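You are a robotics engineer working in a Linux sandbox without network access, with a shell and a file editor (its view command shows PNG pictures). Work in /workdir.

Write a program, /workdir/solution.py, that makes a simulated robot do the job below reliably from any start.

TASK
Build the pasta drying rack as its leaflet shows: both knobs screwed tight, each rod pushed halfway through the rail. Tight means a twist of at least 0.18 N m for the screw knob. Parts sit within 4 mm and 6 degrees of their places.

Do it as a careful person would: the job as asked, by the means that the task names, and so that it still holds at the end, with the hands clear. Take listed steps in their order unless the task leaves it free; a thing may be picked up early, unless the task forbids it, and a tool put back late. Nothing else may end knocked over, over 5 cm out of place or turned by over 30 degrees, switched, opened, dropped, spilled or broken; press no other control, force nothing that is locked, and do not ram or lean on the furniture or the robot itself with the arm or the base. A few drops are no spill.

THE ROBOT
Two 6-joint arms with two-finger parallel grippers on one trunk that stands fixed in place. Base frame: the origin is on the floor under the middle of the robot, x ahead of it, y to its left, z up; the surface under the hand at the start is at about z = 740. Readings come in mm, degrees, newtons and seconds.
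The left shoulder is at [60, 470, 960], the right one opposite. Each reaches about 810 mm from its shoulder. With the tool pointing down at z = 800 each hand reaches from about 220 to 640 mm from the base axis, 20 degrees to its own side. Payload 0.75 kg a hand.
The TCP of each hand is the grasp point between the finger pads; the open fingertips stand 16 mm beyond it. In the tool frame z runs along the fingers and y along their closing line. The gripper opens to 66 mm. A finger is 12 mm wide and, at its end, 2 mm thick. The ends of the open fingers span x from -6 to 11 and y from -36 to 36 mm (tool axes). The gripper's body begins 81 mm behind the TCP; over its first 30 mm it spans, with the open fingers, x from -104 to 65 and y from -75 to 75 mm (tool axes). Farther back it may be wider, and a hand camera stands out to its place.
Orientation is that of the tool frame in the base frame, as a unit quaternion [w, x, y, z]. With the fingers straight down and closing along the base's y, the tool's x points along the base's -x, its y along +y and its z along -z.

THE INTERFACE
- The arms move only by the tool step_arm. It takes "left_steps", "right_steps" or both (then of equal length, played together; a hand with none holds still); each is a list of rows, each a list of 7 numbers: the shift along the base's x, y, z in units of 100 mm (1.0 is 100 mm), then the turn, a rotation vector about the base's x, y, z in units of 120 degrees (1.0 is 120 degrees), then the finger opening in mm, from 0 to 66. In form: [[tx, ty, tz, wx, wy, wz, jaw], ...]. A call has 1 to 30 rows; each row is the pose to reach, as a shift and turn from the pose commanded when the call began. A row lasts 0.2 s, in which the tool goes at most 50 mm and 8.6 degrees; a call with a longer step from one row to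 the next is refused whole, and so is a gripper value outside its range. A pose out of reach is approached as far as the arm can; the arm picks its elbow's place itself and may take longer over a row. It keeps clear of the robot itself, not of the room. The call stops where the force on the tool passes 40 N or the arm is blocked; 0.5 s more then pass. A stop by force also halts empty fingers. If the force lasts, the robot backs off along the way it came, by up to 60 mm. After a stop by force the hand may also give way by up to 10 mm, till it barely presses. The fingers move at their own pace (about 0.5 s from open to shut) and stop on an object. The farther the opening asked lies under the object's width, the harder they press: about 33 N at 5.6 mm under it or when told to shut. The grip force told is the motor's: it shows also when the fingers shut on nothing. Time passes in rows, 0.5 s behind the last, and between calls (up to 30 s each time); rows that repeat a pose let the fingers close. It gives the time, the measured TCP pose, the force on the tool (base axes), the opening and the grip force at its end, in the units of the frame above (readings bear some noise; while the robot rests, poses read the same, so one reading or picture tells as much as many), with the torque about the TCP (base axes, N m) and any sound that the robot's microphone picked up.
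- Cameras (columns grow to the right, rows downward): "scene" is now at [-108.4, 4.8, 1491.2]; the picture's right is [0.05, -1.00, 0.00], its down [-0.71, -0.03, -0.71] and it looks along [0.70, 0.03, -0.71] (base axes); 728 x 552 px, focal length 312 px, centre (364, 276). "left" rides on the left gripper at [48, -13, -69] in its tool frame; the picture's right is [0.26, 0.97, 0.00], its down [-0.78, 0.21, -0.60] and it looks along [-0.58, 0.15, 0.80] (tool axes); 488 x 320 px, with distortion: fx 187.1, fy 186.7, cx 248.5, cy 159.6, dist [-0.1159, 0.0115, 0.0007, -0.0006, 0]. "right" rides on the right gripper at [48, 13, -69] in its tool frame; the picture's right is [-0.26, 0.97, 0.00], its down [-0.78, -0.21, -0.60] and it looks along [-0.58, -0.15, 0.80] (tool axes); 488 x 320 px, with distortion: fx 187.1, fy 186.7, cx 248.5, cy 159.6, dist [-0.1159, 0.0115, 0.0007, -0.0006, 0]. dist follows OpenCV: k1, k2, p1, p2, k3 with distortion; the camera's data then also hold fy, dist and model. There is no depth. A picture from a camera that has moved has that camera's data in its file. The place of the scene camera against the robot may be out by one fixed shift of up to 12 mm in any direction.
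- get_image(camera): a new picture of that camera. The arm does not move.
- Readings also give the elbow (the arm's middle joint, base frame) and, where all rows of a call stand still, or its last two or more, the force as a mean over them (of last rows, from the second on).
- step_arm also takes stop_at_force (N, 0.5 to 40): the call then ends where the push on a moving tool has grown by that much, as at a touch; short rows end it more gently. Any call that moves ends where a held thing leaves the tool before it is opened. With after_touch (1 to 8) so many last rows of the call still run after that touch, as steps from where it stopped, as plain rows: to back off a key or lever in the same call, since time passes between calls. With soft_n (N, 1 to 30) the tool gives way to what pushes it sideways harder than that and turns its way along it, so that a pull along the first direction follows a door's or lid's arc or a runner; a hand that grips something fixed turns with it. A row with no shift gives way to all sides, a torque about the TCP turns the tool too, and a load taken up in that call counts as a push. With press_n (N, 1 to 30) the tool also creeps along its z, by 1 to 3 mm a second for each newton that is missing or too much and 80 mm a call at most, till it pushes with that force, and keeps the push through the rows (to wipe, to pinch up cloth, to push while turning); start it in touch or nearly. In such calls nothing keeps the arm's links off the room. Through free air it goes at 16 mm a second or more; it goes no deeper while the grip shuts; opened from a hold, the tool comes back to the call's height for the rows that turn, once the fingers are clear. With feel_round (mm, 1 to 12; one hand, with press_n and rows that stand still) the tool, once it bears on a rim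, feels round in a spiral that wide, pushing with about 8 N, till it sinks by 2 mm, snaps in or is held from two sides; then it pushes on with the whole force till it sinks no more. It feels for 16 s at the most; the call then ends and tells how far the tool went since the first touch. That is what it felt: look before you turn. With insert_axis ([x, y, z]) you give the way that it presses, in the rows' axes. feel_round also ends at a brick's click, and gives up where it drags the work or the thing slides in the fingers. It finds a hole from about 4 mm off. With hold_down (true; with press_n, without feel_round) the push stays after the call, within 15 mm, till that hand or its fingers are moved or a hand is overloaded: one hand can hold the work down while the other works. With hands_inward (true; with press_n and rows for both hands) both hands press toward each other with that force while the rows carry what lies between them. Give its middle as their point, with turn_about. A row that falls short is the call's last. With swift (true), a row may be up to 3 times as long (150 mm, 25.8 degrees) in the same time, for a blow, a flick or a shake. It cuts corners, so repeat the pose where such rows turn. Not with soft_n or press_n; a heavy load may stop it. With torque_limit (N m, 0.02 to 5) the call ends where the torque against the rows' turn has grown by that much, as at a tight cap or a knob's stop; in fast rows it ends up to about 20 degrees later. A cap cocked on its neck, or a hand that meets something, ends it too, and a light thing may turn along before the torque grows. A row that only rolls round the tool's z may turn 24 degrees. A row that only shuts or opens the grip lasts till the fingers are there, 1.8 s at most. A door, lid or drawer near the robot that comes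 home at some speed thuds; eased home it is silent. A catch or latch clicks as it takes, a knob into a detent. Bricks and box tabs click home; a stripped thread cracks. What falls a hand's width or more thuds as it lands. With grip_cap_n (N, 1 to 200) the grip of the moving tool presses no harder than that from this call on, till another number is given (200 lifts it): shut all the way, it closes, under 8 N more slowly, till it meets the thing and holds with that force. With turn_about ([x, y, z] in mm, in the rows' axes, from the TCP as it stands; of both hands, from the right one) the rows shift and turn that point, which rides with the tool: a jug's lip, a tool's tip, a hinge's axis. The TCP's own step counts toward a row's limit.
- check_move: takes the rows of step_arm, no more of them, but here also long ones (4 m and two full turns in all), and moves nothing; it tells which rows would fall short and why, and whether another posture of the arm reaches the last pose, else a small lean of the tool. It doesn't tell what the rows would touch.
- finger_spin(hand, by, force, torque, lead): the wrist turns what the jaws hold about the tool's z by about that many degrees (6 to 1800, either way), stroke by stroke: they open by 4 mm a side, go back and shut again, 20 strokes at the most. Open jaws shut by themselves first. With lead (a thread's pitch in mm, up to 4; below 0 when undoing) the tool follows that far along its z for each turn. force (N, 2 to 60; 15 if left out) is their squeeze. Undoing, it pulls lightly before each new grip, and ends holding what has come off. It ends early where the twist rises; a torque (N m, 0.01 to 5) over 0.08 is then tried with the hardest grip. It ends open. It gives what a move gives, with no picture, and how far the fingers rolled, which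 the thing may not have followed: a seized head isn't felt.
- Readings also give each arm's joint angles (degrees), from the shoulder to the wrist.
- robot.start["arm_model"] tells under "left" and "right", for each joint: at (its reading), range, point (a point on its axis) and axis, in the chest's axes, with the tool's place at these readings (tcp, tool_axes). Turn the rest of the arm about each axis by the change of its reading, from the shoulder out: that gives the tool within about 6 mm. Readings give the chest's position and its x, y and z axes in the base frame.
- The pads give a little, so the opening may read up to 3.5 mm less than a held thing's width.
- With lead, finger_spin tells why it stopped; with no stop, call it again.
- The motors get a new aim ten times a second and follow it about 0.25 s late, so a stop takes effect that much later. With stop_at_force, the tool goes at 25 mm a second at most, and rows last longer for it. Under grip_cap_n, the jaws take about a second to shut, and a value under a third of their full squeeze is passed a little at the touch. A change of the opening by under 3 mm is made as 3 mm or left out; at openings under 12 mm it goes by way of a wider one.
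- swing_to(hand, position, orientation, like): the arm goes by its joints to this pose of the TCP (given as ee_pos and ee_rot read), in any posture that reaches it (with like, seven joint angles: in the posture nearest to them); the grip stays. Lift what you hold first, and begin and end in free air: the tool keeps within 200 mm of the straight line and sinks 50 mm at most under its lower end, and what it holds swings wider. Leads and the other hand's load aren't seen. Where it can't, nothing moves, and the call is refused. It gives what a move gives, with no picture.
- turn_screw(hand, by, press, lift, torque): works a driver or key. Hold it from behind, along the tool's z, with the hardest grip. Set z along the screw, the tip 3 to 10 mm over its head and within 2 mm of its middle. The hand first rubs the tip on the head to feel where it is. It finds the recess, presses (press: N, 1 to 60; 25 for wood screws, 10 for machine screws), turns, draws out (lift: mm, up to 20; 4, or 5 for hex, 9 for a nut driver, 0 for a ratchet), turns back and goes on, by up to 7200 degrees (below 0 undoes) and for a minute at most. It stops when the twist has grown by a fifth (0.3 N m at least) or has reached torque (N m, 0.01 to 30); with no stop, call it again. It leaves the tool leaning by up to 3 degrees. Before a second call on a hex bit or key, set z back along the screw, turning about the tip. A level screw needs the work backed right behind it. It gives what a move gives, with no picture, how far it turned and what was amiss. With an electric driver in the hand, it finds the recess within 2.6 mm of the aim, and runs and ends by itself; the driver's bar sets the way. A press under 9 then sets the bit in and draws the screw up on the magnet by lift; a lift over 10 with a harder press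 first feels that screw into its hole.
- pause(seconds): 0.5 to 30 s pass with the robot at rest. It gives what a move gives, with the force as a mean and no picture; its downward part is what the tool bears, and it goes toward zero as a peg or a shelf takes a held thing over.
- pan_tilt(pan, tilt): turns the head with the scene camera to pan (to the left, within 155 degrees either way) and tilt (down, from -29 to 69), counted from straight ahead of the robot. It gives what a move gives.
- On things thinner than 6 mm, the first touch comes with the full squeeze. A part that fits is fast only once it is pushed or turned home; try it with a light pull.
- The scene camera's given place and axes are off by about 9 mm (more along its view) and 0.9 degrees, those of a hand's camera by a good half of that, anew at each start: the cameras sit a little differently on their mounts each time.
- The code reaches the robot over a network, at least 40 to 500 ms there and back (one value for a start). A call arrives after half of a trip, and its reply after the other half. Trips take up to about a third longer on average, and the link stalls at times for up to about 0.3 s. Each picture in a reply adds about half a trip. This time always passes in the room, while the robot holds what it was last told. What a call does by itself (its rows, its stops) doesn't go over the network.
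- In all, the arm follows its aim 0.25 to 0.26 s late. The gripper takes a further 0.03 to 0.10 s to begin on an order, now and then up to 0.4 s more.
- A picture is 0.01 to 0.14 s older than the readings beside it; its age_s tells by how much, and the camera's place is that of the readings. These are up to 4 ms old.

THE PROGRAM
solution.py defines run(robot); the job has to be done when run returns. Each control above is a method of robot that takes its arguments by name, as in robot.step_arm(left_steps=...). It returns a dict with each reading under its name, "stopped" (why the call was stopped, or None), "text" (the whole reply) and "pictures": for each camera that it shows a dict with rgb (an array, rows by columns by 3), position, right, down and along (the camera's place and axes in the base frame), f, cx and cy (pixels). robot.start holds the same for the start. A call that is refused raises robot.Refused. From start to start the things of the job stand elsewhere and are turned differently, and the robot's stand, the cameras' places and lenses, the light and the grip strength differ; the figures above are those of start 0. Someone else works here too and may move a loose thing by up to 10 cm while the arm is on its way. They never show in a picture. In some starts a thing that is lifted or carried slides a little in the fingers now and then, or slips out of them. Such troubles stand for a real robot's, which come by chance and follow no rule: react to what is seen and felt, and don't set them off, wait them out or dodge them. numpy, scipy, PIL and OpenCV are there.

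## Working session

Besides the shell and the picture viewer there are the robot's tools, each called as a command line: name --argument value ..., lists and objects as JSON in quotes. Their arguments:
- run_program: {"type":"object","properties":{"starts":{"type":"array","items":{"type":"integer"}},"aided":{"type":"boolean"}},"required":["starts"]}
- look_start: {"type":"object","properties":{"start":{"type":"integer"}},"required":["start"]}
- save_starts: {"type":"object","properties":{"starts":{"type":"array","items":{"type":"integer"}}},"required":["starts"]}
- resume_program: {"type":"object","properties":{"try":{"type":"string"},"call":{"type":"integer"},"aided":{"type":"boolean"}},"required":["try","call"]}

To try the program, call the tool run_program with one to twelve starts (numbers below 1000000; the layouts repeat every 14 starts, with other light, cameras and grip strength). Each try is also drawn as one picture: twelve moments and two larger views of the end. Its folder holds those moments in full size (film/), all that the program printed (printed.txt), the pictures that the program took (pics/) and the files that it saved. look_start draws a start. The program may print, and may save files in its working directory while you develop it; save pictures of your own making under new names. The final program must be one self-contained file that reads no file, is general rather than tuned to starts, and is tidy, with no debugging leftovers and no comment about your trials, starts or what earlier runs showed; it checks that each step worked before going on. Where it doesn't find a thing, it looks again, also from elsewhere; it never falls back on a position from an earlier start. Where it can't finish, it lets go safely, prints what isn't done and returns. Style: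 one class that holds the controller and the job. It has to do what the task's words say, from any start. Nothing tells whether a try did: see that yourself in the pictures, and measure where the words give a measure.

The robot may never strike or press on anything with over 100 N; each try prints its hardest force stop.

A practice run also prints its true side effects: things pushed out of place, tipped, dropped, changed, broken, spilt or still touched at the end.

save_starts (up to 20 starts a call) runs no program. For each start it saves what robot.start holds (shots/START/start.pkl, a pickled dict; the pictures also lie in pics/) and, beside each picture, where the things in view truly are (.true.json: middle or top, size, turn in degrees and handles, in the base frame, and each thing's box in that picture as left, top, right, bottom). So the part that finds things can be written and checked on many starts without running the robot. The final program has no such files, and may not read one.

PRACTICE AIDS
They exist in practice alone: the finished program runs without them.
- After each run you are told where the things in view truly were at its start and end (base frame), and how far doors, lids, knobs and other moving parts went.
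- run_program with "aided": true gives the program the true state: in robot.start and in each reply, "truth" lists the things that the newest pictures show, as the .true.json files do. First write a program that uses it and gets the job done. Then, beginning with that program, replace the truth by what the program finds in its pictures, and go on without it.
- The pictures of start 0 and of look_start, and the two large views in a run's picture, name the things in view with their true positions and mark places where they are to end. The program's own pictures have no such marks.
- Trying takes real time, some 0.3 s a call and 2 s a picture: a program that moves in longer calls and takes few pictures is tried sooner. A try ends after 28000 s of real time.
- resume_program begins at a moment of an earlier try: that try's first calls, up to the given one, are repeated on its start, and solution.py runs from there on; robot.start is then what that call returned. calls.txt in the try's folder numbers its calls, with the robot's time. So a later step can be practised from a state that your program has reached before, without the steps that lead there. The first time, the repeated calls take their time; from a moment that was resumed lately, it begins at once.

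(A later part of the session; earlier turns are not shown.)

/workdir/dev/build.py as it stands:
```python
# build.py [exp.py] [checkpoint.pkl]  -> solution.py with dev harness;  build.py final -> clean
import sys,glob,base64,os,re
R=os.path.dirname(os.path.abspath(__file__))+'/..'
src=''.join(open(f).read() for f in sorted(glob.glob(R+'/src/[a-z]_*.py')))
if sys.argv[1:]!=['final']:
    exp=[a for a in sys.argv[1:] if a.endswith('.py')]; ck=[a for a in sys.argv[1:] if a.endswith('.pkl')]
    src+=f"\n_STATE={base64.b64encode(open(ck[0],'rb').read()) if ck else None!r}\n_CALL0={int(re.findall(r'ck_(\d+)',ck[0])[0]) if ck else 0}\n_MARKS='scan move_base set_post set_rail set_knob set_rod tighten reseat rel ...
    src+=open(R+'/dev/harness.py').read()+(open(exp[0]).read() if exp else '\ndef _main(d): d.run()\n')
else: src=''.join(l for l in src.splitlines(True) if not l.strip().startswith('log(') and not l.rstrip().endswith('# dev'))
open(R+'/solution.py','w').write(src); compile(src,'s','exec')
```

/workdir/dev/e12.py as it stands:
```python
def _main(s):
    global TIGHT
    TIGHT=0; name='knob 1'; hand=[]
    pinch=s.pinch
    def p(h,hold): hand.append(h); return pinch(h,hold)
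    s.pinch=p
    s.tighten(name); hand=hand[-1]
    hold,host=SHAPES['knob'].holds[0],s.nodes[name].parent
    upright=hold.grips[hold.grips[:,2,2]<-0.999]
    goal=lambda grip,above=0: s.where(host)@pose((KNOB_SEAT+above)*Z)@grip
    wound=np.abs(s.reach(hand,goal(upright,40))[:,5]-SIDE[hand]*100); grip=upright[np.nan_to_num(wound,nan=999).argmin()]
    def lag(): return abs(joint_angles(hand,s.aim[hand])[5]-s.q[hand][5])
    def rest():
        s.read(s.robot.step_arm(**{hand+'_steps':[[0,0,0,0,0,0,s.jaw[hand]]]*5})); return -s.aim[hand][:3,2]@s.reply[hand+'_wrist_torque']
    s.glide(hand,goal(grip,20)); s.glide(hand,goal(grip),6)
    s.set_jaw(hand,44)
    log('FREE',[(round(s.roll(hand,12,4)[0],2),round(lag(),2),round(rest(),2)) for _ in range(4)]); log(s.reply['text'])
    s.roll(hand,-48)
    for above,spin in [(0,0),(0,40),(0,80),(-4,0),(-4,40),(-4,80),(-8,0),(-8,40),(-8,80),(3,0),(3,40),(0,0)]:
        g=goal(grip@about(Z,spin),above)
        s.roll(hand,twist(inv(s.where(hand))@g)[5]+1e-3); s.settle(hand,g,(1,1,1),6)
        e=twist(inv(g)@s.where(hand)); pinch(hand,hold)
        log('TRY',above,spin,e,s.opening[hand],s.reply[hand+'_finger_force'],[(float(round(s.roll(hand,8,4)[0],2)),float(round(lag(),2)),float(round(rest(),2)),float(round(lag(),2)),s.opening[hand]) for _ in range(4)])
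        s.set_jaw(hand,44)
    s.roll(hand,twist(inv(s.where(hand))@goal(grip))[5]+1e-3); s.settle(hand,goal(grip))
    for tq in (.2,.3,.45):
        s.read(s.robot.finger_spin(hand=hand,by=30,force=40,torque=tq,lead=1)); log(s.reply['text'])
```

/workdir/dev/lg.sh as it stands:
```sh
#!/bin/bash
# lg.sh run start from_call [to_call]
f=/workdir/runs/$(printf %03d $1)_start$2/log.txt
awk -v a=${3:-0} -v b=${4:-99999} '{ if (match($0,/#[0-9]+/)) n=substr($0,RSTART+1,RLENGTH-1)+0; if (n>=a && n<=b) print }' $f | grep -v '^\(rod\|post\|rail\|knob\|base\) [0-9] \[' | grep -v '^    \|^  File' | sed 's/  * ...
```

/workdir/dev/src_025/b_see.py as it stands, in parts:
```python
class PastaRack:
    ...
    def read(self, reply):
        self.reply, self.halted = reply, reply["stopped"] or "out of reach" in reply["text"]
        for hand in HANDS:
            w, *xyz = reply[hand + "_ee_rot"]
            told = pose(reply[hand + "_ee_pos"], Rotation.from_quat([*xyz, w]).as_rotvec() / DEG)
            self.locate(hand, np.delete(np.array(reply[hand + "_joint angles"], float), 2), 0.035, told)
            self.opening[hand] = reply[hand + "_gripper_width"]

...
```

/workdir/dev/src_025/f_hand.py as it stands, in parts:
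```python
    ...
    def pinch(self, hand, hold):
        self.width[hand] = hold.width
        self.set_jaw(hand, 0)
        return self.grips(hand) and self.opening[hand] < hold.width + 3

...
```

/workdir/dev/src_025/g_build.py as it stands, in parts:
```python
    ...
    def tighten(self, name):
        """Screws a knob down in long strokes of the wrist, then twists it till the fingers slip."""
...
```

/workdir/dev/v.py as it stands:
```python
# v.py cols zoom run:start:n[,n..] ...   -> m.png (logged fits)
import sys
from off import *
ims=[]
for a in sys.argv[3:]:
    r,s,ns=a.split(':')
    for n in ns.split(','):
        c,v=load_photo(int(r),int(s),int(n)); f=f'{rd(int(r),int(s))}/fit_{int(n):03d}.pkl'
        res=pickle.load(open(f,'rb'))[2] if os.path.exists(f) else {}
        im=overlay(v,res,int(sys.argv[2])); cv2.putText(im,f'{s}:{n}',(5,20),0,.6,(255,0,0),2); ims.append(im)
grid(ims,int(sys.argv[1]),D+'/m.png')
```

resume_program --try "025_start128" --call 230

```text
start 128: the program crashed; ended at 358 s after 0 calls; force stops 0; side effects: none; picture: runs/026_start128/film.png
truly, at the start (base frame, mm): slate base middle [473.0, -69.0, 760.0], turned 176.0 degrees; square post middle [579.0, -178.0, 832.0], turned -87.0 degrees; square post middle [698.0, -142.0, 832.0], turned -91.0 degrees; drilled rail middle [671.0, -256.0, 752.0], turned -4.0 degrees; drying rod middle [383.0, 453.0, 758.0], turned -71.0 degrees; drying rod middle [393.0, 425.0, 758.0], turned -71.0 degrees; drying rod middle [402.0, 397.0, 758.0], turned -71.0 degrees; drying rod middle [412.0, 368.0, 758.0], turned -71.0 degrees; drying rod middle [421.0, 340.0, 758.0], turned -71.0 degrees; drying rod middle [431.0, 311.0, 758.0], turned -71.0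 degrees; drying rod middle [441.0, 283.0, 758.0], turned -71.0 degrees; screw knob middle [424.0, 46.0, 754.0], turned 103.0 degrees; screw knob middle [324.0, -195.0, 754.0], turned -35.0 degrees; rod rest middle [411.0, 370.0, 749.0], turned -71.0 degrees; icing nozzle middle [445.0, -410.0, 760.0], turned -90.0 degrees; pasta rack leaflet middle [797.0, 116.0, 873.0], turned -85.0 degrees
truly, at the end (base frame, mm): slate base middle [352.0, 19.0, 760.0], turned 85.0 degrees; square post middle [364.0, 148.0, 851.0], turned -95.0 degrees; square post middle [339.0, -110.0, 850.0], turned -95.0 degrees; drilled rail middle [353.0, 19.0, 920.0], turned 85.0 degrees; drying rod middle [383.0, 453.0, 758.0], turned -71.0 degrees; drying rod middle [393.0, 425.0, 758.0], turned -71.0 degrees; drying rod middle [402.0, 397.0, 758.0], turned -71.0 degrees; drying rod middle [412.0, 368.0, 758.0], turned -71.0 degrees; drying rod middle [421.0, 340.0, 758.0], turned -71.0 degrees; drying rod middle [431.0, 311.0, 758.0], turned -71.0 degrees; drying rod middle [441.0, 283.0, 758.0], turned -71.0 degrees; screw knob middle [339.0, -110.0, 952.0], turned -158.0 degrees; screw knob middle [324.0, -195.0, 754.0], turned -35.0 degrees; icing nozzle middle [445.0, -410.0, 760.0], turned -90.0 degrees
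_{s.robot.n}.pkl','wb').write(s.state())
                                                                                                             ~~~~~~~^^
  File "solution.py", line 1920, in state
    def state(s): return _pk.dumps({k:({a:b for a,b in v.items() if a not in('pictures','truth')} if k=='reply' else v) for k,v in s.__dict__.items() if k not in _SKIP})
                         ~~~~~~~~~^^^^^^^^^^^^^^^^^^^^^^^^^^^^^^^^^^^^^^^^^^^^^^^^^^^^^^^^^^^^^^^^^^^^^^^^^^^^^^^^^^^^^^^^^^^^^^^^^^^^^^^^^^^^^^^^^^^^^^^^^^^^^^^^^^^^^^^
AttributeError: Can't get local object '_main.<locals>.p'

Traceback (most recent call last):
  File "solution.py", line 1955, in run
    d.mark('end'); _pk.dump(d.moves,open('moves.pkl','wb'))
    ~~~~~~^^^^^^^
  File "solution.py", line 1922, in mark
    log(f'== CHECKPOINT {tag} call {s.robot.n} t={s.reply["time"]}'); open(f'ck_{s.robot.n}.pkl','wb').write(s.state())
                                                                                                             ~~~~~~~^^
  File "solution.py", line 1920, in state
    def state(s): return _pk.dumps({k:({a:b for a,b in v.items() if a not in('pictures','truth')} if k=='reply' else v) for k,v in s.__dict__.items() if k not in _SKIP})
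                         ~~~~~~~~~^^^^^^^^^^^^^^^^^^^^^^^^^^^^^^^^^^^^^^^^^^^^^^^^^^^^^^^^^^^^^^^^^^^^^^^^^^^^^^^^^^^^^^^^^^^^^^^^^^^^^^^^^^^^^^^^^^^^^^^^^^^^^^^^^^^^^^^
AttributeError: Can't get local object '_main.<locals>.p'
```

```bash
cd /workdir && python3 - <<'EOF'
s=open('dev/e12.py').read()
s=s.replace("; hand=[]\n    pinch=s.pinch\n    def p(h,hold): hand.append(h); return pinch(h,hold)\n    s.pinch=p\n    s.tighten(name); hand=hand[-1]\n","; hand='right'; pinch=s.pinch\n    s.tighten(name)\n")
open('dev/e12.py','w').write(s)
EOF
head -8 dev/e12.py; python3 dev/build.py dev/e12.py runs/025_start128/ck_230.pkl
```

```text
def _main(s):
    global TIGHT
    TIGHT=0; name='knob 1'; hand='right'; pinch=s.pinch
    s.tighten(name)
    hold,host=SHAPES['knob'].holds[0],s.nodes[name].parent
    upright=hold.grips[hold.grips[:,2,2]<-0.999]
    goal=lambda grip,above=0: s.where(host)@pose((KNOB_SEAT+above)*Z)@grip
```

resume_program --try "025_start128" --call 230

```text
start 128: the program ran to its end; ended at 717 s after 228 calls; force stops 0; side effects: none; picture: runs/027_start128/film.png
truly, at the start (base frame, mm): slate base middle [473.0, -69.0, 760.0], turned 176.0 degrees; square post middle [579.0, -178.0, 832.0], turned -87.0 degrees; square post middle [698.0, -142.0, 832.0], turned -91.0 degrees; drilled rail middle [671.0, -256.0, 752.0], turned -4.0 degrees; drying rod middle [383.0, 453.0, 758.0], turned -71.0 degrees; drying rod middle [393.0, 425.0, 758.0], turned -71.0 degrees; drying rod middle [402.0, 397.0, 758.0], turned -71.0 degrees; drying rod middle [412.0, 368.0, 758.0], turned -71.0 degrees; drying rod middle [421.0, 340.0, 758.0], turned -71.0 degrees; drying rod middle [431.0, 311.0, 758.0], turned -71.0 degrees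; drying rod middle [441.0, 283.0, 758.0], turned -71.0 degrees; screw knob middle [424.0, 46.0, 754.0], turned 103.0 degrees; screw knob middle [324.0, -195.0, 754.0], turned -35.0 degrees; rod rest middle [411.0, 370.0, 749.0], turned -71.0 degrees; icing nozzle middle [445.0, -410.0, 760.0], turned -90.0 degrees; pasta rack leaflet middle [797.0, 116.0, 873.0], turned -85.0 degrees
truly, at the end (base frame, mm): slate base middle [352.0, 20.0, 760.0], turned 84.0 degrees; square post middle [365.0, 149.0, 850.0], turned -96.0 degrees; square post middle [339.0, -110.0, 850.0], turned -97.0 degrees; drilled rail middle [351.0, 20.0, 920.0], turned 85.0 degrees; drying rod middle [383.0, 453.0, 758.0], turned -71.0 degrees; drying rod middle [393.0, 425.0, 758.0], turned -71.0 degrees; drying rod middle [402.0, 397.0, 758.0], turned -71.0 degrees; drying rod middle [412.0, 368.0, 758.0], turned -71.0 degrees; drying rod middle [421.0, 340.0, 758.0], turned -71.0 degrees; drying rod middle [431.0, 311.0, 758.0], turned -71.0 degrees; drying rod middle [441.0, 283.0, 758.0], turned -71.0 degrees; screw knob middle [339.0, -110.0, 946.0], turned 137.0 degrees; screw knob middle [324.0, -195.0, 754.0], turned -35.0 degrees; icing nozzle middle [445.0, -410.0, 760.0], turned -90.0 degrees; icing nozzle middle [457.0, -465.0, 760.0], turned -90.0 degrees; rod rest middle [411.0, 370.0, 749.0], turned -71.0 degrees
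real 439 cpu 2
```

```bash
cd /workdir && d=$(ls -d runs/*_start128 | tail -1); echo $d; grep -v " drive " $d/log.txt | cut -c1-330 | head -120
```

```text
runs/027_start128
== CHECKPOINT tighten knob 1 call 230 t=357.9
 #234 look right dcam [ 0.1  0.1 -0.   0.1  0.   0. ] base1:65/65 rail1:50/51 post1:28/30 post2:15/15 knob1:32/50
   stroke 383.0 [-0.02, 0.16, 0.04] 30.4 [ -0.4   0.4   0.8   0.1  -0.3 -60.9]
   stroke 392.5 [0.23, -0.22, 0.03] 30.4 [ -1.9   0.5  -1.    0.   -0.2 -61. ]
   stroke 402.1 [-0.02, -0.02, 0.01] 30.1 [  0.   -0.3  -0.1   0.   -0.3 -61. ]
   stroke 413.1 [-0.15, 0.07, 0.06] 30.4 [  0.2   0.4  -2.1  -0.1   0.2 -61. ]
   stroke 422.4 [0.04, -0.11, 0.03] 30.4 [ -0.6   0.4   0.6  -0.   -0.1 -61. ]
   stroke 434.0 [-0.12, 0.01, 0.07] 30.4 [  0.1   0.7  -2.5  -0.1   0.2 -60.8]
   stroke 443.9 [0.0, -0.06, 0.04] 30.4 [ -0.8  -0.    0.9   0.   -0.4 -61.1]
   #274 step_arm TEXT ['stopped in row 7 (right hand): the torque grew by the amount asked; the commanded pose is now the measured one']
   stroke 453.9 [-0.08, -0.05, -0.02] 30.4 [ -1.    0.7  -2.    0.1   0.2 126.9]
   torque 0.26418763664108225 29.7 [ 1.9  1.  -0.5 -0.2  0.1 22.9]
 #285 look right dcam [-0.  -0.2 -0.1 -0.   0.  -0. ] base1:55/55(1.3mm,0.2d) rail1:61/61M(1.4mm,0.1d) post1:55/60(1.6mm,0.2d) post2:17/17 knob1:33/43(2.3mm,0.2d)
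   final [  0.1   0.1 172.3  -0.    0.   -0. ]
FREE [(np.float64(-0.03), np.float64(0.19), np.float64(-0.02)), (np.float64(-0.02), np.float64(0.58), np.float64(0.02)), (np.float64(-0.02), np.float64(0.18), np.float64(0.02)), (np.float64(0.08), np.float64(0.58), np.float64(0.03))]
time: 483.1
left_ee_pos: [355.9, 419.2, 1185.8]
left_ee_rot: [0.182, 0.086, 0.979, -0.014]
left_wrist_force: [1.0, 0.2, 0.9]
left_mean force: [0.54, -0.16, 0.43]
left_wrist_torque: [0.03, 0.03, 0.01]
left_gripper_width: 65.8
left_finger_force: 0.1
left_joint angles: [9.7, -20.7, 0.0, 89.0, 0.0, 90.6, -0.4]
left_elbow: [11.2, 477.9, 1262.0]
right_ee_pos: [338.4, -107.6, 952.7]
right_ee_rot: [0.002, 0.83, -0.558, 0.014]
right_wrist_force: [0.0, 0.9, 1.9]
right_mean force: [0.45, 0.75, 1.63]
right_wrist_torque: [0.02, 0.05, 0.03]
right_gripper_width: 43.4
right_finger_force: 0.0
right_joint angles: [53.2, 21.4, 0.0, 81.1, -1.8, 77.7, -58.6]
right_elbow: [159.1, -337.9, 1217.9]
right joints allow a turn about the tool's z of: [230.0, -110.0]
chest position: [-0.2, 0.1, 960.0]
chest axes: [[1.0, 0.0, 0.0], [0.0, 1.0, 0.0], [0.0, 0.0, 1.0]]
head pan, tilt: [4.1, 50.1]
TRY 0 0 [-0.3 -0.6 -0.8  0.1  0.  -0. ] 30.4 22.4 [(0.35, 1.53, 0.22, 1.15, 30.4), (0.33, 1.33, 0.21, 0.84, 30.4), (0.28, 1.55, 0.19, 0.95, 30.4), (0.29, 1.76, 0.25, 1.32, 30.4)]
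TRY 0 40 [-0.1  0.1  0.4 -0.1 -0.   0.1] 30.4 21.3 [(0.28, 1.48, 0.2, 1.16, 30.4), (0.25, 1.37, 0.22, 1.07, 30.4), (0.31, 1.38, 0.19, 1.09, 30.4), (0.25, 1.35, 0.21, 1.06, 30.4)]
TRY 0 80 [ 0.8  0.2 -0.8 -0.2 -0.1 -0.1] 30.4 21.4 [(0.31, 1.33, 0.22, 0.93, 30.4), (0.23, 1.37, 0.15, 1.14, 30.4), (0.3, 1.35, 0.22, 0.94, 30.4), (0.21, 1.15, 0.2, 0.96, 30.4)]
TRY -4 0 [-0.1 -0.1  0.2 -0.4 -0.1  0.1] 29.0 21.6 [(0.19, 1.2, 0.18, 0.82, 28.7), (0.3, 1.29, 0.23, 0.82, 28.3), (0.25, 1.19, 0.14, 0.8, 28.3), (0.27, 1.21, 0.23, 0.9, 28.3)]
TRY -4 40 [ 0.4 -0.3 -0.6  0.1 -0.   0.2] 29.0 22.1 [(0.28, 1.46, 0.2, 1.25, 29.0), (0.31, 1.26, 0.2, 0.86, 28.7), (0.23, 1.15, 0.21, 0.96, 28.7), (0.28, 1.34, 0.22, 1.07, 28.7)]
TRY -4 80 [-0.9  0.6 -0.7 -0.  -0.   0.2] 29.0 21.9 [(0.29, 1.45, 0.23, 1.08, 29.0), (0.27, 1.37, 0.21, 0.97, 29.0), (0.29, 1.18, 0.21, 0.88, 29.0), (0.27, 1.38, 0.22, 0.98, 29.0)]
TRY -8 0 [-0.2  0.   0.7 -0.1 -0.2 -0.1] 28.0 21.6 [(0.23, 1.31, 0.16, 1.1, 27.6), (0.27, 1.61, 0.21, 1.4, 27.6), (0.14, 0.8, 0.12, 0.59, 27.6), (0.25, 1.17, 0.19, 0.69, 27.6)]
TRY -8 40 [-1.1  0.1  0.1 -0.   0.1  0.1] 28.3 21.9 [(0.22, 1.38, 0.2, 1.16, 28.3), (0.26, 1.28, 0.24, 1.0, 28.3), (0.21, 1.08, 0.19, 0.8, 28.0), (0.33, 1.4, 0.28, 1.17, 28.0)]
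TRY -8 80 [ 0.1  0.9  0.   0.1 -0.1  0.4] 28.0 22.0 [(0.3, 1.58, 0.28, 1.37, 27.6), (0.25, 1.57, 0.17, 1.07, 27.6), (0.27, 1.38, 0.16, 0.88, 27.6), (0.25, 1.55, 0.16, 0.89, 27.6)]
TRY 3 0 [-0.2 -0.6 -0.9  0.3  0.1 -0.1] 30.4 21.5 [(0.21, 1.12, 0.2, 0.91, 30.4), (0.27, 1.41, 0.25, 1.31, 30.4), (0.25, 1.33, 0.2, 1.23, 30.4), (0.23, 1.42, 0.25, 1.32, 30.4)]
TRY 3 40 [ 0.3  0.1 -0.3 -0.1  0.  -0. ] 30.4 22.3 [(0.28, 1.56, 0.25, 1.37, 30.4), (0.33, 1.46, 0.26, 1.34, 30.4), (0.25, 1.36, 0.23, 1.36, 30.4), (0.34, 1.64, 0.29, 1.45, 30.4)]
TRY 0 0 [ 0.6 -0.6 -0.3  0.   0.1  0.2] 30.4 22.5 [(0.28, 1.01, 0.18, 0.83, 30.4), (0.28, 1.53, 0.26, 1.42, 30.4), (0.25, 1.03, 0.21, 0.92, 30.4), (0.25, 1.43, 0.24, 1.32, 30.4)]
   #456 finger_spin TEXT ['fingers rolled: 4.0', 'strokes: 2', 'stopped: the twist at the wrist rose to the torque asked for']
time: 696.7
left_ee_pos: [355.8, 419.5, 1186.6]
left_ee_rot: [0.183, 0.086, 0.979, -0.015]
left_wrist_force: [0.1, 0.1, -0.7]
left_mean force: [0.22, 0.01, -0.15]
left_wrist_torque: [0.01, 0.02, -0.01]
left_gripper_width: 65.8
left_finger_force: 0.0
left_joint angles: [9.7, -20.8, 0.0, 89.0, 0.0, 90.6, -0.4]
left_elbow: [10.0, 479.1, 1261.9]
right_ee_pos: [338.4, -107.0, 955.6]
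right_ee_rot: [0.008, 0.971, -0.239, 0.017]
right_wrist_force: [-0.7, -1.6, -0.4]
right_mean force: [-1.05, -1.0, -0.96]
right_wrist_torque: [0.11, -0.17, -0.04]
right_gripper_width: 47.2
right_finger_force: 0.0
right_joint angles: [53.5, 21.2, 0.0, 80.9, -2.2, 77.9, -98.5]
right_elbow: [157.9, -337.9, 1218.0]
chest position: [-0.2, 0.1, 960.0]
chest axes: [[1.0, 0.0, 0.0], [0.0, 1.0, 0.0], [0.0, 0.0, 1.0]]
head pan, tilt: [4.1, 50.1]
fingers rolled: 4.0
strokes: 2
stopped: the twist at the wrist rose to the torque asked for
   #457 finger_spin TEXT ['fingers rolled: 30.0', 'strokes: 2']
time: 711.6
left_ee_pos: [355.8, 419.5, 1186.6]
left_ee_rot: [0.183, 0.086, 0.979, -0.015]
left_wrist_force: [0.2, 0.8, 0.5]
left_mean force: [-0.02, -0.07, -0.02]
left_wrist_torque: [0.02, -0.01, 0.03]
left_gripper_width: 65.8
left_finger_force: 0.0
left_joint angles: [9.7, -20.8, 0.0, 89.0, 0.0, 90.6, -0.4]
left_elbow: [10.0, 479.1, 1261.9]
right_ee_pos: [336.8, -106.9, 955.9]
right_ee_rot: [0.005, 0.878, -0.479, 0.018]
right_wrist_force: [-4.1, -3.7, -2.2]
right_mean force: [-0.71, -0.65, -0.97]
right_wrist_torque: [0.15, -0.21, 0.01]
right_gripper_width: 47.2
right_finger_force: 0.0
right_joint angles: [53.6, 21.2, 0.0, 80.8, -2.3, 78.3, -68.8]
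right_elbow: [157.1, -338.3, 1218.0]
chest position: [-0.2, 0.1, 960.0]
chest axes: [[1.0, 0.0, 0.0], [0.0, 1.0, 0.0], [0.0, 0.0, 1.0]]
head pan, tilt: [4.1, 50.1]
fingers rolled: 30.0
strokes: 2
   #458 finger_spin TEXT ['fingers rolled: 30.0', 'strokes: 1']
time: 717.1
left_ee_pos: [355.8, 419.5, 1186.6]
left_ee_rot: [0.183, 0.086, 0.979, -0.015]
left_wrist_force: [0.5, 0.3, 0.1]
left_mean force: [-0.03, 0.06, 0.08]
left_wrist_torque: [-0.01, -0.04, 0.0]
left_gripper_width: 65.8
left_finger_force: 0.1
left_joint angles: [9.7, -20.8, 0.0, 89.0, 0.0, 90.6, -0.4]
left_elbow: [10.0, 479.1, 1261.9]
right_ee_pos: [337.3, -106.7, 956.0]
right_ee_rot: [-0.001, 0.725, -0.689, 0.019]
right_wrist_force: [-1.4, -2.4, -1.7]
right_mean force: [-1.69, -2.63, -1.35]
right_wrist_torque: [0.08, -0.1, 0.02]
right_gripper_width: 47.2
right_finger_force: 0.1
right_joint angles: [53.6, 21.2, 0.0, 80.8, -2.3, 78.2, -38.9]
```

```bash
cd /workdir && for s in 124 127 130; do echo "== $s"; grep -E "CHECKPOINT (reseat|verify|set_rod|end)|   final|verify \{" runs/025_start$s/log.txt | cut -c1-700 | tail -42; done
```

```text
== 124
   final [-1.7  0.5  0.   0.1  0.6 -0.6] [0.7 0.1]
   final [ 0.   0.1 -0.   0.1  0.1  0.1] [0.6 0.1]
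   final [ 0.4 -0.4  0.4  1.2  0.  -0.1] [0.7 0.6]
   final [-0.3  0.6 -1.   0.8  0.1 -0.1] [0.6 0.5]
   final [ -0.2   0.2 175.2  -0.1  -0.1   0. ]
   final [-0.6 -0.6 -0.6  0.   0.4 -0.7] [1.  0.6]
   final [  0.    0.3 172.3  -0.1   0.    0. ]
== CHECKPOINT set_rod  call 348 t=542.0
   final [ 1.3  0.5 -0.5  0.4 -0.2  0.1] [0.9 0.2]
== CHECKPOINT set_rod  call 395 t=601.8
   final [-1.2 -0.9  1.9  0.1 -1.5 -0.6] [1.2 1.8]
== CHECKPOINT set_rod  call 457 t=660.2
   final [ 0.1  0.3 -0.7 -0.  -0.   0.2] [0.8 0.2]
== CHECKPOINT set_rod  call 501 t=709.6
   final [-0.7  0.5 -0.4  0.2  0.3 -0.1] [0.7 0.2]
== CHECKPOINT set_rod  call 546 t=760.2
   final [ 0.7 -0.4 -0.7  0.  -0.1  0.1] [0.6 0.2]
== CHECKPOINT set_rod  call 592 t=814.7
   final [-0.1  0.2 -0.8 -0.   0.2  0.2] [0.6 0.2]
== CHECKPOINT set_rod  call 636 t=871.1
   final [ 0.3  0.  -0.6  0.2  0.2  0.4] [0.6 0.3]
== CHECKPOINT verify  call 686 t=927.2
   verify {'rod 1': [-3.4, -0.4, -0.0, 0.1, -0.8, 0.2, 0.8, 0.5], 'rod 2': [0.3, 0.3, -0.6, -0.0, 0.0, 0.2, 0.5, 0.4], 'rod 3': [-0.6, 0.5, -0.3, 0.2, 0.3, -0.0, 0.5, 0.4], 'rod 4': [1.2, 0.3, -0.6, 0.4, 0.1, -0.0, 0.5, 0.3], 'rod 5': [1.0, -0.4, -0.7, 0.0, -0.1, 0.0, 0.5, 0.3], 'rod 6': [0.2, 0.3, -0.6, -0.0, 0.2, 0.1, 0.4, 0.3], 'rod 7': [0.0, 0.1, -0.6, 0.2, 0.2, 0.4, 0.5, 0.3], 'rail 1': [0.2, 0.3, 0.3, 0.2, 0.1, 0.2, 0.2, 0.1], 'post 1': [-0.5, 0.4, 0.0, 0.1, -0.0, -0.9, 0.2, 0.1], 'post 2': [-0.0, 0.1, -0.0, -0.1, -0.0, -0.6, 0.2, 0.1], 'knob 1': [-0.1, -0.2, -7.0, 0.1, -0.2, 150.0, 0.3, 0.3], 'knob 2': [-0.1, -0.0, -6.4, 0.1, -0.2, 0.0, 0.3, 0.2]} set()
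== CHECKPOINT reseat rod 1 call 702 t=975.3
   final [ 1.3 -0.3 -0.5  0.2 -0.2  0.4] [0.6 0.3]
== CHECKPOINT verify  call 722 t=997.8
   verify {'rod 1': [4.0, -0.1, -0.7, 0.2, -0.0, 0.8, 0.6, 0.4], 'rod 2': [-0.3, 0.2, -0.8, -0.0, -0.5, 0.3, 0.8, 0.7], 'rod 3': [-1.6, 0.4, -0.8, 0.2, -0.0, 0.0, 0.5, 0.4], 'rod 4': [1.0, 0.2, -0.7, 0.4, -0.0, -0.0, 0.4, 0.3], 'rod 5': [-1.1, -0.2, -1.0, 0.0, 0.2, 0.1, 0.9, 0.6], 'rod 6': [2.0, 0.3, -0.9, -0.0, -0.0, -0.1, 0.9, 0.6], 'rod 7': [1.1, 0.1, -0.8, 0.2, 0.1, 0.2, 0.9, 0.6], 'rail 1': [0.2, 0.2, 0.3, 0.1, 0.1, 0.2, 0.2, 0.1], 'post 1': [-0.4, 0.4, 0.0, 0.1, -0.0, -0.9, 0.2, 0.1], 'post 2': [-0.0, 0.1, -0.0, -0.1, -0.0, -0.6, 0.2, 0.1], 'knob 1': [-0.0, -0.1, -7.0, 0.1, -0.2, 150.0, 0.2, 0.2], 'knob 2': [-0.1, -0.1, -6.5, 0.2, -0.2, 0.0, 0.2, 0.2]} set()
== CHECKPOINT reseat rod 1 call 737 t=1028.3
   final [ 1.1 -0.4  0.1 -0.  -0.1  0.7] [0.7 0.3]
== CHECKPOINT verify  call 754 t=1052.6
   verify {'rod 1': [0.9, -0.2, -0.1, -0.0, -0.1, 0.8, 0.5, 0.6], 'rod 2': [0.1, 0.3, -0.8, -0.0, -0.4, 0.1, 0.5, 0.4], 'rod 3': [-0.7, 0.4, -0.8, 0.2, -0.1, 0.0, 0.4, 0.5], 'rod 4': [1.2, 0.2, -0.6, 0.4, 0.0, -0.0, 0.3, 0.2], 'rod 5': [2.1, -0.1, -1.0, 0.0, 0.2, 0.0, 0.6, 0.4], 'rod 6': [-0.5, 0.2, -0.9, -0.0, -0.2, 0.1, 0.6, 0.5], 'rod 7': [-0.1, 0.1, -0.8, 0.2, 0.1, 0.0, 0.5, 0.4], 'rail 1': [0.1, 0.2, 0.2, 0.1, 0.0, 0.2, 0.2, 0.1], 'post 1': [-0.4, 0.3, 0.0, 0.1, -0.0, -0.9, 0.2, 0.1], 'post 2': [0.0, 0.1, -0.0, -0.1, -0.0, -0.6, 0.2, 0.1], 'knob 1': [-0.1, -0.0, -7.1, 0.1, -0.1, 150.0, 0.2, 0.2], 'knob 2': [-0.1, -0.1, -6.7, 0.2, -0.2, 0.0, 0.2, 0.2]} set()
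== CHECKPOINT end call 774 t=1103.9
== 127
   final [ 0.1 -0.6  0.5 -1.3 -0.   0.2] [0.6 0.5]
   final [-0.3  0.1 -0.5  0.8 -0.4  0.1] [0.4 0.4]
   final [ -0.1   0.  173.6  -0.   -0.    0. ]
   final [-3.5  0.7 -1.4  1.5  7.5 -0.5] [0.6 0.4]
   final [ -0.1  -0.2 172.5   0.1  -0.   -0. ]
== CHECKPOINT set_rod  call 398 t=643.0
   final [ 0.9  0.4 -0.2  0.2  0.5 -1.4] [0.6 0.4]
== CHECKPOINT set_rod  call 511 t=775.7
   final [-0.6  0.6 -0.7  0.3  0.4  0.2] [0.6 0.3]
== CHECKPOINT set_rod  call 558 t=836.8
   final [ 1.1 -0.3 -0.6  0.3 -0.8 -0.1] [0.6 0.4]
== CHECKPOINT set_rod  call 602 t=889.8
   final [ 0.9 -0.3 -1.   0.  -0.6 -0.2] [0.6 0.3]
== CHECKPOINT set_rod  call 664 t=980.3
   final [-0.  -0.1 -0.5 -0.3  1.   1.2] [0.6 0.3]
== CHECKPOINT set_rod  call 714 t=1056.8
   final [ 0.1 -0.1 -0.8  0.1 -0.8  0.2] [0.6 0.4]
== CHECKPOINT set_rod  call 767 t=1122.6
   final [ 0.1 -0.3 -0.3  0.1 -0.9  0. ] [1.1 1.8]
== CHECKPOINT verify  call 809 t=1174.2
   verify {'rod 1': [-1.4, -0.4, -0.8, 0.3, -0.3, -0.2, 1.0, 0.7], 'rod 2': [-0.0, -0.4, -0.5, 0.1, -0.5, 0.4, 0.5, 0.3], 'rod 3': [1.2, -0.3, -0.7, 0.1, -0.4, -0.1, 0.4, 0.3], 'rod 4': [-4.6, 0.4, -0.7, 0.2, 0.4, -0.0, 1.1, 1.0], 'rod 5': [-2.7, 0.2, -0.7, -0.3, 0.3, 0.2, 0.8, 0.5], 'rod 6': [-4.9, 0.2, -0.8, 0.3, 0.3, 0.3, 1.1, 1.0], 'rod 7': [0.9, -0.2, -0.6, 0.1, -0.5, 0.3, 0.4, 0.3], 'rail 1': [1.0, 0.9, 1.0, -1.0, -0.0, 0.5, 0.2, 0.1], 'post 1': [-0.0, -0.4, -0.0, -0.5, -0.2, -0.8, 0.2, 0.1], 'post 2': [-0.2, -0.3, 0.1, 0.0, 0.4, -0.4, 0.2, 0.1], 'knob 1': [-0.1, -0.1, -5.9, 0.1, 0.0, -150.0, 0.3, 0.2], 'knob 2': [0.1, -0.1, -6.4, 0.1, 0.1, 90.0, 0.3, 0.2]} set()
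== CHECKPOINT reseat rod 4 call 825 t=1215.1
   final [-0.7  0.1 -0.6  0.3  0.5 -0.6] [0.5 0.3]
== CHECKPOINT reseat rod 5 call 857 t=1250.5
   final [-0.8  0.  -1.2 -0.3  0.9 -0.2] [0.6 0.5]
== CHECKPOINT reseat rod 6 call 872 t=1268.9
   final [-0.4 -0.3 -1.1  0.5  0.9  0.9] [0.6 0.4]
== CHECKPOINT verify  call 887 t=1287.2
   verify {'rod 1': [1.7, -0.3, -0.9, 0.3, -0.2, -0.0, 0.5, 0.3], 'rod 2': [-0.2, -0.4, -0.7, 0.1, -0.4, 0.2, 0.4, 0.2], 'rod 3': [1.1, -0.3, -0.8, 0.0, -0.2, -0.1, 0.3, 0.3], 'rod 4': [-1.2, -0.2, -0.9, 0.3, 0.3, -0.5, 0.3, 0.2], 'rod 5': [-5.8, 0.2, -0.8, -0.3, 0.2, 0.0, 1.3, 0.9], 'rod 6': [-0.8, -0.2, -0.9, 0.5, 0.6, 1.0, 0.6, 0.3], 'rod 7': [1.0, -0.2, -0.6, 0.1, -0.4, 0.3, 0.3, 0.4], 'rail 1': [1.0, 0.8, 0.9, -0.8, -0.0, 0.5, 0.2, 0.1], 'post 1': [-0.1, -0.3, -0.0, -0.5, -0.1, -0.6, 0.1, 0.1], 'post 2': [-0.2, -0.3, 0.1, 0.0, 0.4, -0.4, 0.2, 0.1], 'knob 1': [-0.2, 0.1, -6.0, -0.2, 0.1, -150.0, 0.2, 0.2], 'knob 2': [0.1, -0.1, -6.5, 0.1, 0.1, 90.0, 0.2, 0.2]} set()
== CHECKPOINT reseat rod 5 call 902 t=1327.5
   final [-0.1  0.2 -0.9 -0.5  0.6  0.1] [0.6 0.3]
== CHECKPOINT verify  call 931 t=1359.0
   verify {'rod 1': [2.0, -0.4, -0.9, 0.3, -0.2, -0.0, 0.4, 0.3], 'rod 2': [6.4, -0.4, -0.6, 0.0, -0.6, -0.3, 0.8, 0.8], 'rod 3': [1.4, -0.3, -0.8, 0.0, -0.3, -0.1, 0.3, 0.4], 'rod 4': [-1.3, -0.2, -0.8, 0.3, 0.3, -0.5, 0.3, 0.3], 'rod 5': [-0.0, 0.3, -0.7, -0.5, 0.5, 0.1, 0.4, 0.5], 'rod 6': [-0.9, -0.1, -0.9, 0.5, 0.5, 1.0, 0.4, 0.3], 'rod 7': [1.1, -0.1, -0.7, 0.1, -0.3, 0.3, 0.3, 0.3], 'rail 1': [1.1, 0.8, 0.9, -0.8, -0.0, 0.5, 0.1, 0.1], 'post 1': [-0.2, -0.3, -0.0, -0.5, -0.1, -0.2, 0.1, 0.1], 'post 2': [-0.2, -0.3, 0.1, 0.0, 0.3, -0.3, 0.2, 0.1], 'knob 1': [-0.2, 0.2, -6.1, -0.3, 0.2, -150.0, 0.2, 0.2], 'knob 2': [0.1, -0.2, -6.5, 0.1, 0.0, 90.0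, 0.2, 0.2]} set()
== CHECKPOINT reseat rod 2 call 949 t=1411.4
   final [-0.3 -0.1 -1.   0.1 -0.6  0.5] [0.6 0.3]
== CHECKPOINT verify  call 964 t=1433.0
   verify {'rod 1': [4.3, -0.3, -0.9, 0.3, -0.1, 0.0, 0.6, 0.4], 'rod 2': [0.4, 0.1, -1.0, 0.1, -0.6, 0.5, 0.5, 0.3], 'rod 3': [0.2, -0.3, -0.8, 0.0, -0.4, -0.2, 0.6, 0.4], 'rod 4': [-1.6, -0.2, -0.8, 0.3, 0.3, -0.5, 0.3, 0.3], 'rod 5': [-0.1, 0.3, -0.8, -0.5, 0.4, 0.2, 0.4, 0.3], 'rod 6': [-1.1, -0.2, -0.9, 0.5, 0.4, 1.0, 0.4, 0.3], 'rod 7': [1.1, -0.1, -0.7, 0.1, -0.3, 0.4, 0.3, 0.3], 'rail 1': [1.0, 0.7, 0.8, -0.8, -0.0, 0.5, 0.1, 0.1], 'post 1': [-0.2, -0.3, -0.0, -0.4, -0.1, -0.2, 0.1, 0.1], 'post 2': [-0.2, -0.4, 0.1, 0.0, 0.3, -0.3, 0.2, 0.1], 'knob 1': [-0.2, 0.2, -6.2, -0.2, 0.1, -150.0, 0.2, 0.2], 'knob 2': [0.1, -0.2, -6.5, 0.1, 0.1, 90.0, 0.2, 0.2]} set()
== CHECKPOINT reseat rod 1 call 979 t=1471.6
   final [-1.4 -0.5 -0.1 -0.2 -0.2  1.2] [0.6 0.5]
== CHECKPOINT verify  call 1001 t=1498.2
   verify {'rod 1': [-1.3, -0.1, -0.7, -0.2, -0.5, 1.1, 0.4, 0.2], 'rod 2': [-0.1, 0.0, -0.9, 0.1, -0.4, 0.5, 0.4, 0.3], 'rod 3': [1.1, -0.3, -1.0, 0.0, -0.3, -0.1, 0.4, 0.2], 'rod 4': [-1.5, -0.1, -0.8, 0.3, 0.2, -0.5, 0.9, 0.7], 'rod 5': [-1.4, 0.5, -0.8, -0.5, 0.8, 0.1, 0.7, 0.3], 'rod 6': [-0.9, -0.1, -0.8, 0.5, 0.4, 1.1, 0.3, 0.2], 'rod 7': [0.8, -0.1, -0.8, 0.1, -0.3, 0.4, 0.3, 0.2], 'rail 1': [1.1, 0.7, 0.8, -0.7, -0.0, 0.5, 0.1, 0.1], 'post 1': [-0.2, -0.3, -0.0, -0.4, -0.1, -0.3, 0.1, 0.1], 'post 2': [-0.3, -0.4, 0.1, 0.0, 0.3, -0.2, 0.2, 0.1], 'knob 1': [-0.2, 0.1, -6.2, -0.1, 0.1, -150.0, 0.2, 0.2], 'knob 2': [0.0, -0.2, -6.6, 0.1, 0.1, 90.0, 0.2, 0.2]} set()
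== CHECKPOINT end call 1019 t=1541.8
== 130
   final [-0.4  0.4  0.  -0.   0.1 -0.4] [0.5 0.1]
   final [-0.4  0.6  0.   0.1  0.  -0.1] [0.5 0.1]
   final [-0.  -1.2  0.3 -0.2 -0.1  0. ] [0.6 0.5]
   final [-0.3 -0.8  0.2 -3.8  1.  -0.7] [0.5 0.3]
   final [  0.   -0.1 175.3   0.    0.    0. ]
   final [-0.2  0.8 -1.8  1.8 -0.2 -3.3] [1.  0.4]
   final [  1.    0.1 173.5   0.    0.1  -0. ]
== CHECKPOINT set_rod  call 393 t=786.1
   final [ 1.  -0.2 -0.5 -0.1 -0.   0.2] [0.5 0.3]
== CHECKPOINT set_rod  call 435 t=855.4
   final [-0.6  0.2 -0.6  0.  -0.1  0.1] [0.6 0.2]
== CHECKPOINT set_rod  call 480 t=933.3
   final [ 1.  -0.  -0.5  0.  -0.1 -0.3] [0.5 0.3]
== CHECKPOINT set_rod  call 531 t=1021.0
   final [ 0.6 -0.4 -1.1 -0.1  0.2 -0. ] [0.6 0.2]
== CHECKPOINT set_rod  call 575 t=1095.9
   final [-0.5  0.7 -1.3  0.2 -0.2 -0.2] [0.6 0.4]
== CHECKPOINT set_rod  call 616 t=1161.9
   final [-1.5  0.3 -0.7  0.1 -0.1  0. ] [0.6 0.4]
== CHECKPOINT set_rod  call 659 t=1237.3
   final [-2.2 -0.3 -0.7 -0.1 -0.  -0. ] [0.6 0.7]
== CHECKPOINT verify  call 708 t=1315.0
   verify {'rod 1': [4.3, -0.3, -0.5, -0.1, 0.0, 0.1, 0.4, 0.3], 'rod 2': [-2.6, 0.4, -0.8, 0.1, -0.3, 0.2, 1.2, 1.3], 'rod 3': [-1.0, 0.3, -0.7, 0.1, -0.1, -0.0, 0.4, 0.3], 'rod 4': [-8.1, 0.2, -0.7, 0.0, -0.6, 0.4, 0.8, 0.7], 'rod 5': [1.5, -0.4, -1.0, -0.1, 0.2, 0.0, 0.4, 0.4], 'rod 6': [-1.9, -0.3, -0.6, -0.1, -0.2, -0.1, 0.4, 0.3], 'rod 7': [-0.1, 0.6, -0.9, 0.2, -0.0, -0.1, 0.4, 0.3], 'rail 1': [0.5, -0.4, 0.2, 0.1, -0.0, 0.0, 0.2, 0.1], 'post 1': [-0.2, 0.2, 0.0, 0.1, -0.0, -0.9, 0.2, 0.1], 'post 2': [-0.0, -0.0, 0.0, -0.0, -0.1, -0.6, 0.2, 0.1], 'knob 1': [-0.8, -0.2, -7.8, -0.1, -0.0, 150.0, 0.4, 0.3], 'knob 2': [-0.1, 0.2, -6.9, 0.1, -0.2, -180.0, 0.2, 0.2]} set()
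== CHECKPOINT reseat rod 1 call 723 t=1356.2
   final [ 0.   0.5 -0.4 -0.2 -0.1  0.6] [0.5 0.3]
== CHECKPOINT reseat rod 2 call 741 t=1386.7
   final [-0.   0.1 -0.4  0.1  0.2  0.4] [0.6 0.3]
== CHECKPOINT reseat rod 4 call 765 t=1423.5
   final [ 1.4  0.5 -0.8 -0.4  0.  -0. ] [0.6 0.4]
== CHECKPOINT verify  call 783 t=1451.4
   verify {'rod 1': [-0.1, 0.6, -0.5, -0.2, -0.0, 0.6, 0.4, 0.3], 'rod 2': [0.0, 0.0, -0.6, 0.1, 0.0, 0.5, 0.4, 0.3], 'rod 3': [-1.3, 0.4, -0.8, 0.1, -0.1, 0.0, 0.4, 0.3], 'rod 4': [1.4, 0.4, -0.8, -0.4, -0.1, -0.0, 0.4, 0.3], 'rod 5': [0.9, -0.6, -0.9, -0.1, 0.1, -0.1, 0.6, 0.3], 'rod 6': [-1.3, -0.3, -0.8, -0.1, -0.0, 0.0, 0.3, 0.3], 'rod 7': [0.6, 0.6, -0.8, 0.2, 0.2, 0.1, 0.9, 1.0], 'rail 1': [0.5, -0.5, 0.1, 0.0, -0.0, 0.1, 0.1, 0.1], 'post 1': [-0.2, 0.1, 0.0, 0.1, -0.0, -0.9, 0.2, 0.1], 'post 2': [-0.0, -0.0, 0.0, -0.0, -0.1, -0.6, 0.2, 0.1], 'knob 1': [-0.5, -0.2, -7.5, -0.1, 0.0, 150.0, 0.3, 0.2], 'knob 2': [-0.1, 0.2, -7.0, 0.2, -0.2, -180.0, 0.2, 0.2]} set()
== CHECKPOINT end call 800 t=1503.1
```

```bash
cd /workdir && dev/lg.sh 25 130 708 723 | grep look | cut -c1-420; dev/lg.sh 25 127 809 825 | grep look | cut -c1-420; dev/lg.sh 25 127 931 949 | grep look | cut -c1-420; cat dev/crop.py
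```

```text
 #708 look right dcam [0 0 0 0 0 -0] base1:32/34 rail1:28/28 post1:29/31 rod6:72/72
 #711 look left dcam [0.3 0.2 -0.2 -0.1 0 -0] base1:164/165 rod2:58/58(2.4mm,0.0d) rod3:18/21 rod4:57/57(6.7mm,0.1d) rod5:51/51 rod6:28/31 rod7:44/48 rail1:17/17 post1:18/20 post2:23/24 knob1:45/60(1.7mm,0.1d)
 #713 look left dcam [0 0.2 0.2 -0.1 0 -0.1] base1:70/74 rod1:48/50 rod2:69/72 rod3:73/75 rod4:74/76 rod5:73/74 rod6:73/79 rod7:72/74 rail1:29/32 knob1:12/44! knob2:39/50(1.3mm,0.1d)
 #715 look left dcam [0.1 0.4 -0.3 0.1 0.1 -0] base1:96/97 rod1:55/57(5.4mm,0.1d) rod2:66/70 rod3:49/57 rod4:64/68 rod5:58/59 rod6:52/64 rod7:54/57 rail1:37/38 post1:61/62 knob1:28/53 knob2:44/53
 #718 look right dcam [-0.1 0.6 -0.2 0 0 -0] base1:137/137 rod1:77/78(1.9mm,0.1d) rod2:71/77 rod3:13/14 rod4:16/17 rod5:14/15 rod6:44/44 rod7:13/14 rail1:29/29 post1:63/63 knob2:36/51
 #720 look right dcam [0.2 0.1 -0.5 -0.1 0 -0.1] base1:102/105 rod1:73/75 rod2:75/76M(3.7mm,0.7d) rod3:52/55 rod4:73/74M(3.4mm,0.7d) rod5:67/69(0.9mm,0.2d) rod6:30/36 rod7:55/64 rail1:39/40 post1:60/60 knob1:30/51 knob2:38/49
 #722 look right dcam [-0.3 0.1 0.2 0 0 0.1] base1:109/111 rod1:19/19 rod2:14/15M(3.4mm,0.3d) rod4:12/12 rail1:13/14 post1:64/66 post2:32/35 knob1:20/20 knob2:29/49
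 #809 look right dcam [0.1 0 0.1 0 0 0] base1:93/106w5(1.4mm,1.0d) rail1:27/28(1.5mm,1.0d) post1:53/63(2.7mm,1.0d) rod2:42/65M(2.2mm,1.4d)
 #813 look left dcam [0.1 -0.1 0 -0.2 -0.1 -0] base1:141/142(1.0mm,0.9d) rod1:64/64(1.8mm,1.0d) rod2:17/17(1.4mm,0.6d) rod3:64/64(1.2mm,1.0d) rod4:26/33M(2.7mm,1.9d) rod5:55/64M rod6:53/59(1.6mm,1.0d) rod7:44/54(1.0mm,0.9d) rail1:35/38(0.8mm,0.9d) post1:20/22(2.0mm,0.9d) post2:31/33(2.6mm,0.9d) knob1:42/54(2.2mm,0.9d) knob2:25/37(2.4mm,0.9d)
 #815 look left dcam [0.4 0.1 -0.1 -0.1 0.1 -0] base1:103/103 rod1:33/33 rod2:26/26 rod3:45/45 rod4:45/45(1.2mm,0.3d) rod5:53/56 rod6:26/26 rod7:50/51 rail1:30/33 post1:33/34 post2:24/24 knob1:34/59 knob2:35/58
 #817 look left dcam [0.1 -0.1 0 0 -0.1 -0] base1:33/33 rod1:63/69 rod2:61/68 rod3:69/71 rod4:37/37 rod5:72/73 rod6:62/65 rod7:77/80 rail1:30/31 post2:58/62 knob1:29/54 knob2:34/48
 #820 look right dcam [0.1 -0.4 -0.4 -0.1 0 0.1] base1:145/145 rod1:61/61 rod2:40/48 rod3:61/61 rod4:25/27 rod5:60/62 rod6:38/38 rod7:40/44 rail1:37/38 post2:33/33 knob1:42/55 knob2:40/55
 #822 look right dcam [0 -0.1 -0.1 0 0 -0] base1:103/103 rod1:63/72M(3.1mm,0.4d) rod2:54/65 rod3:55/66 rod4:57/58 rod5:54/63M(2.4mm,0.2d) rod6:69/73 rod7:51/62 rail1:20/20 knob1:39/50 knob2:16/20
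 #824 look right dcam [-0.2 0.1 -0.1 -0.1 0 0] base1:86/86 rod1:39/56M(5.8mm,0.3d) rod2:13/19 rod3:23/42 rod4:33/34M(5.4mm,0.2d) rod6:38/43M(4.7mm,0.1d) rail1:21/21 post1:63/65 knob1:42/54 knob2:44/55
 #931 look right dcam [-0.1 0.1 0 0 0 -0.1] base1:45/52 rail1:31/33 post1:59/64 rod5:53/53
 #934 look left dcam [-0.1 -0.2 0.3 -0.1 0 -0.1] base1:54/55 rod1:83/84 rod2:60/63 rod3:84/86 rod4:84/86 rod5:81/84 rod6:82/84 rod7:58/62 rail1:37/37 knob1:37/49 knob2:22/43
 #937 look left dcam [0.1 -0.1 -0.6 0 0 -0] base1:125/134 rod2:40/40(1.0mm,0.1d) rod4:33/37(1.0mm,0.1d) rod7:13/13(0.9mm,0.1d) rail1:16/19w5M(1.0mm,0.1d) post2:61/62(0.9mm,0.1d) knob1:51/64(1.0mm,0.1d) knob2:26/53w11(1.0mm,0.1d)
 #939 look left dcam [0.3 -0.1 -0.2 0.1 0.1 0.1] base1:24/29w17!(1.5mm,0.0d) rod1:80/81(1.5mm,0.0d) rod2:48/48(1.5mm,0.0d) rod3:61/62(1.5mm,0.0d) rod4:80/80(1.4mm,0.0d) rod5:45/45(1.5mm,0.0d) rod6:80/80(1.5mm,0.0d) rod7:42/43(1.5mm,0.0d) rail1:36/39(1.4mm,0.0d) post1:46/51(1.5mm,0.0d) post2:15/16(1.5mm,0.0d) knob1:38/45(1.4mm,0.0d) knob2:33/51(1.4mm,0.0d)
 #943 look right dcam [-0.1 -0.2 -0.3 -0.1 0 0] base1:145/146 rod2:38/41 rod4:28/34 rail1:25/25 post1:57/59 knob1:30/52 knob2:48/64
 #945 look right dcam [-0.3 -0.1 -0.3 0.1 0 -0.1] base1:116/121 rail1:36/38 post1:53/56 post2:39/42 knob1:54/63
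 #948 look right dcam [0.4 -0.2 -0.2 0 0 0] base1:123/140 rod1:64/64 rod2:37/56M(6.1mm,0.3d) rod3:61/66 rod4:65/65 rod5:44/47 rod6:64/64 rod7:40/44 rail1:43/47 post1:62/64 post2:21/23 knob1:43/53 knob2:42/54
# crop.py cols zoom gamma run:start:n:x0:y0:x1:y1[:o] ...  -> m.png
import sys
from off import *
ims=[]; z=int(sys.argv[2]); g=float(sys.argv[3])
for a in sys.argv[4:]:
    a=a.split(':'); r,s,n,x0,y0,x1,y1=map(int,a[:7])
    c,v=load_photo(r,s,n); f=f'{rd(r,s)}/fit_{n:03d}.pkl'
    res=pickle.load(open(f,'rb'))[2] if len(a)>7 else {}
    v.image=np.maximum(v.image,0)**g
    im=overlay(v,res,z)[y0*z:y1*z,x0*z:x1*z].copy(); cv2.putText(im,f'{s}:{n}',(5,20),0,.6,(255,0,0),2); ims.append(im)
grid(ims,int(sys.argv[1]),D+'/m.png')
```

```bash
cd /workdir/dev && python3 v.py 2 2 25:130:711,715,720 25:127:824,948,822
```

```text
(no output)
```

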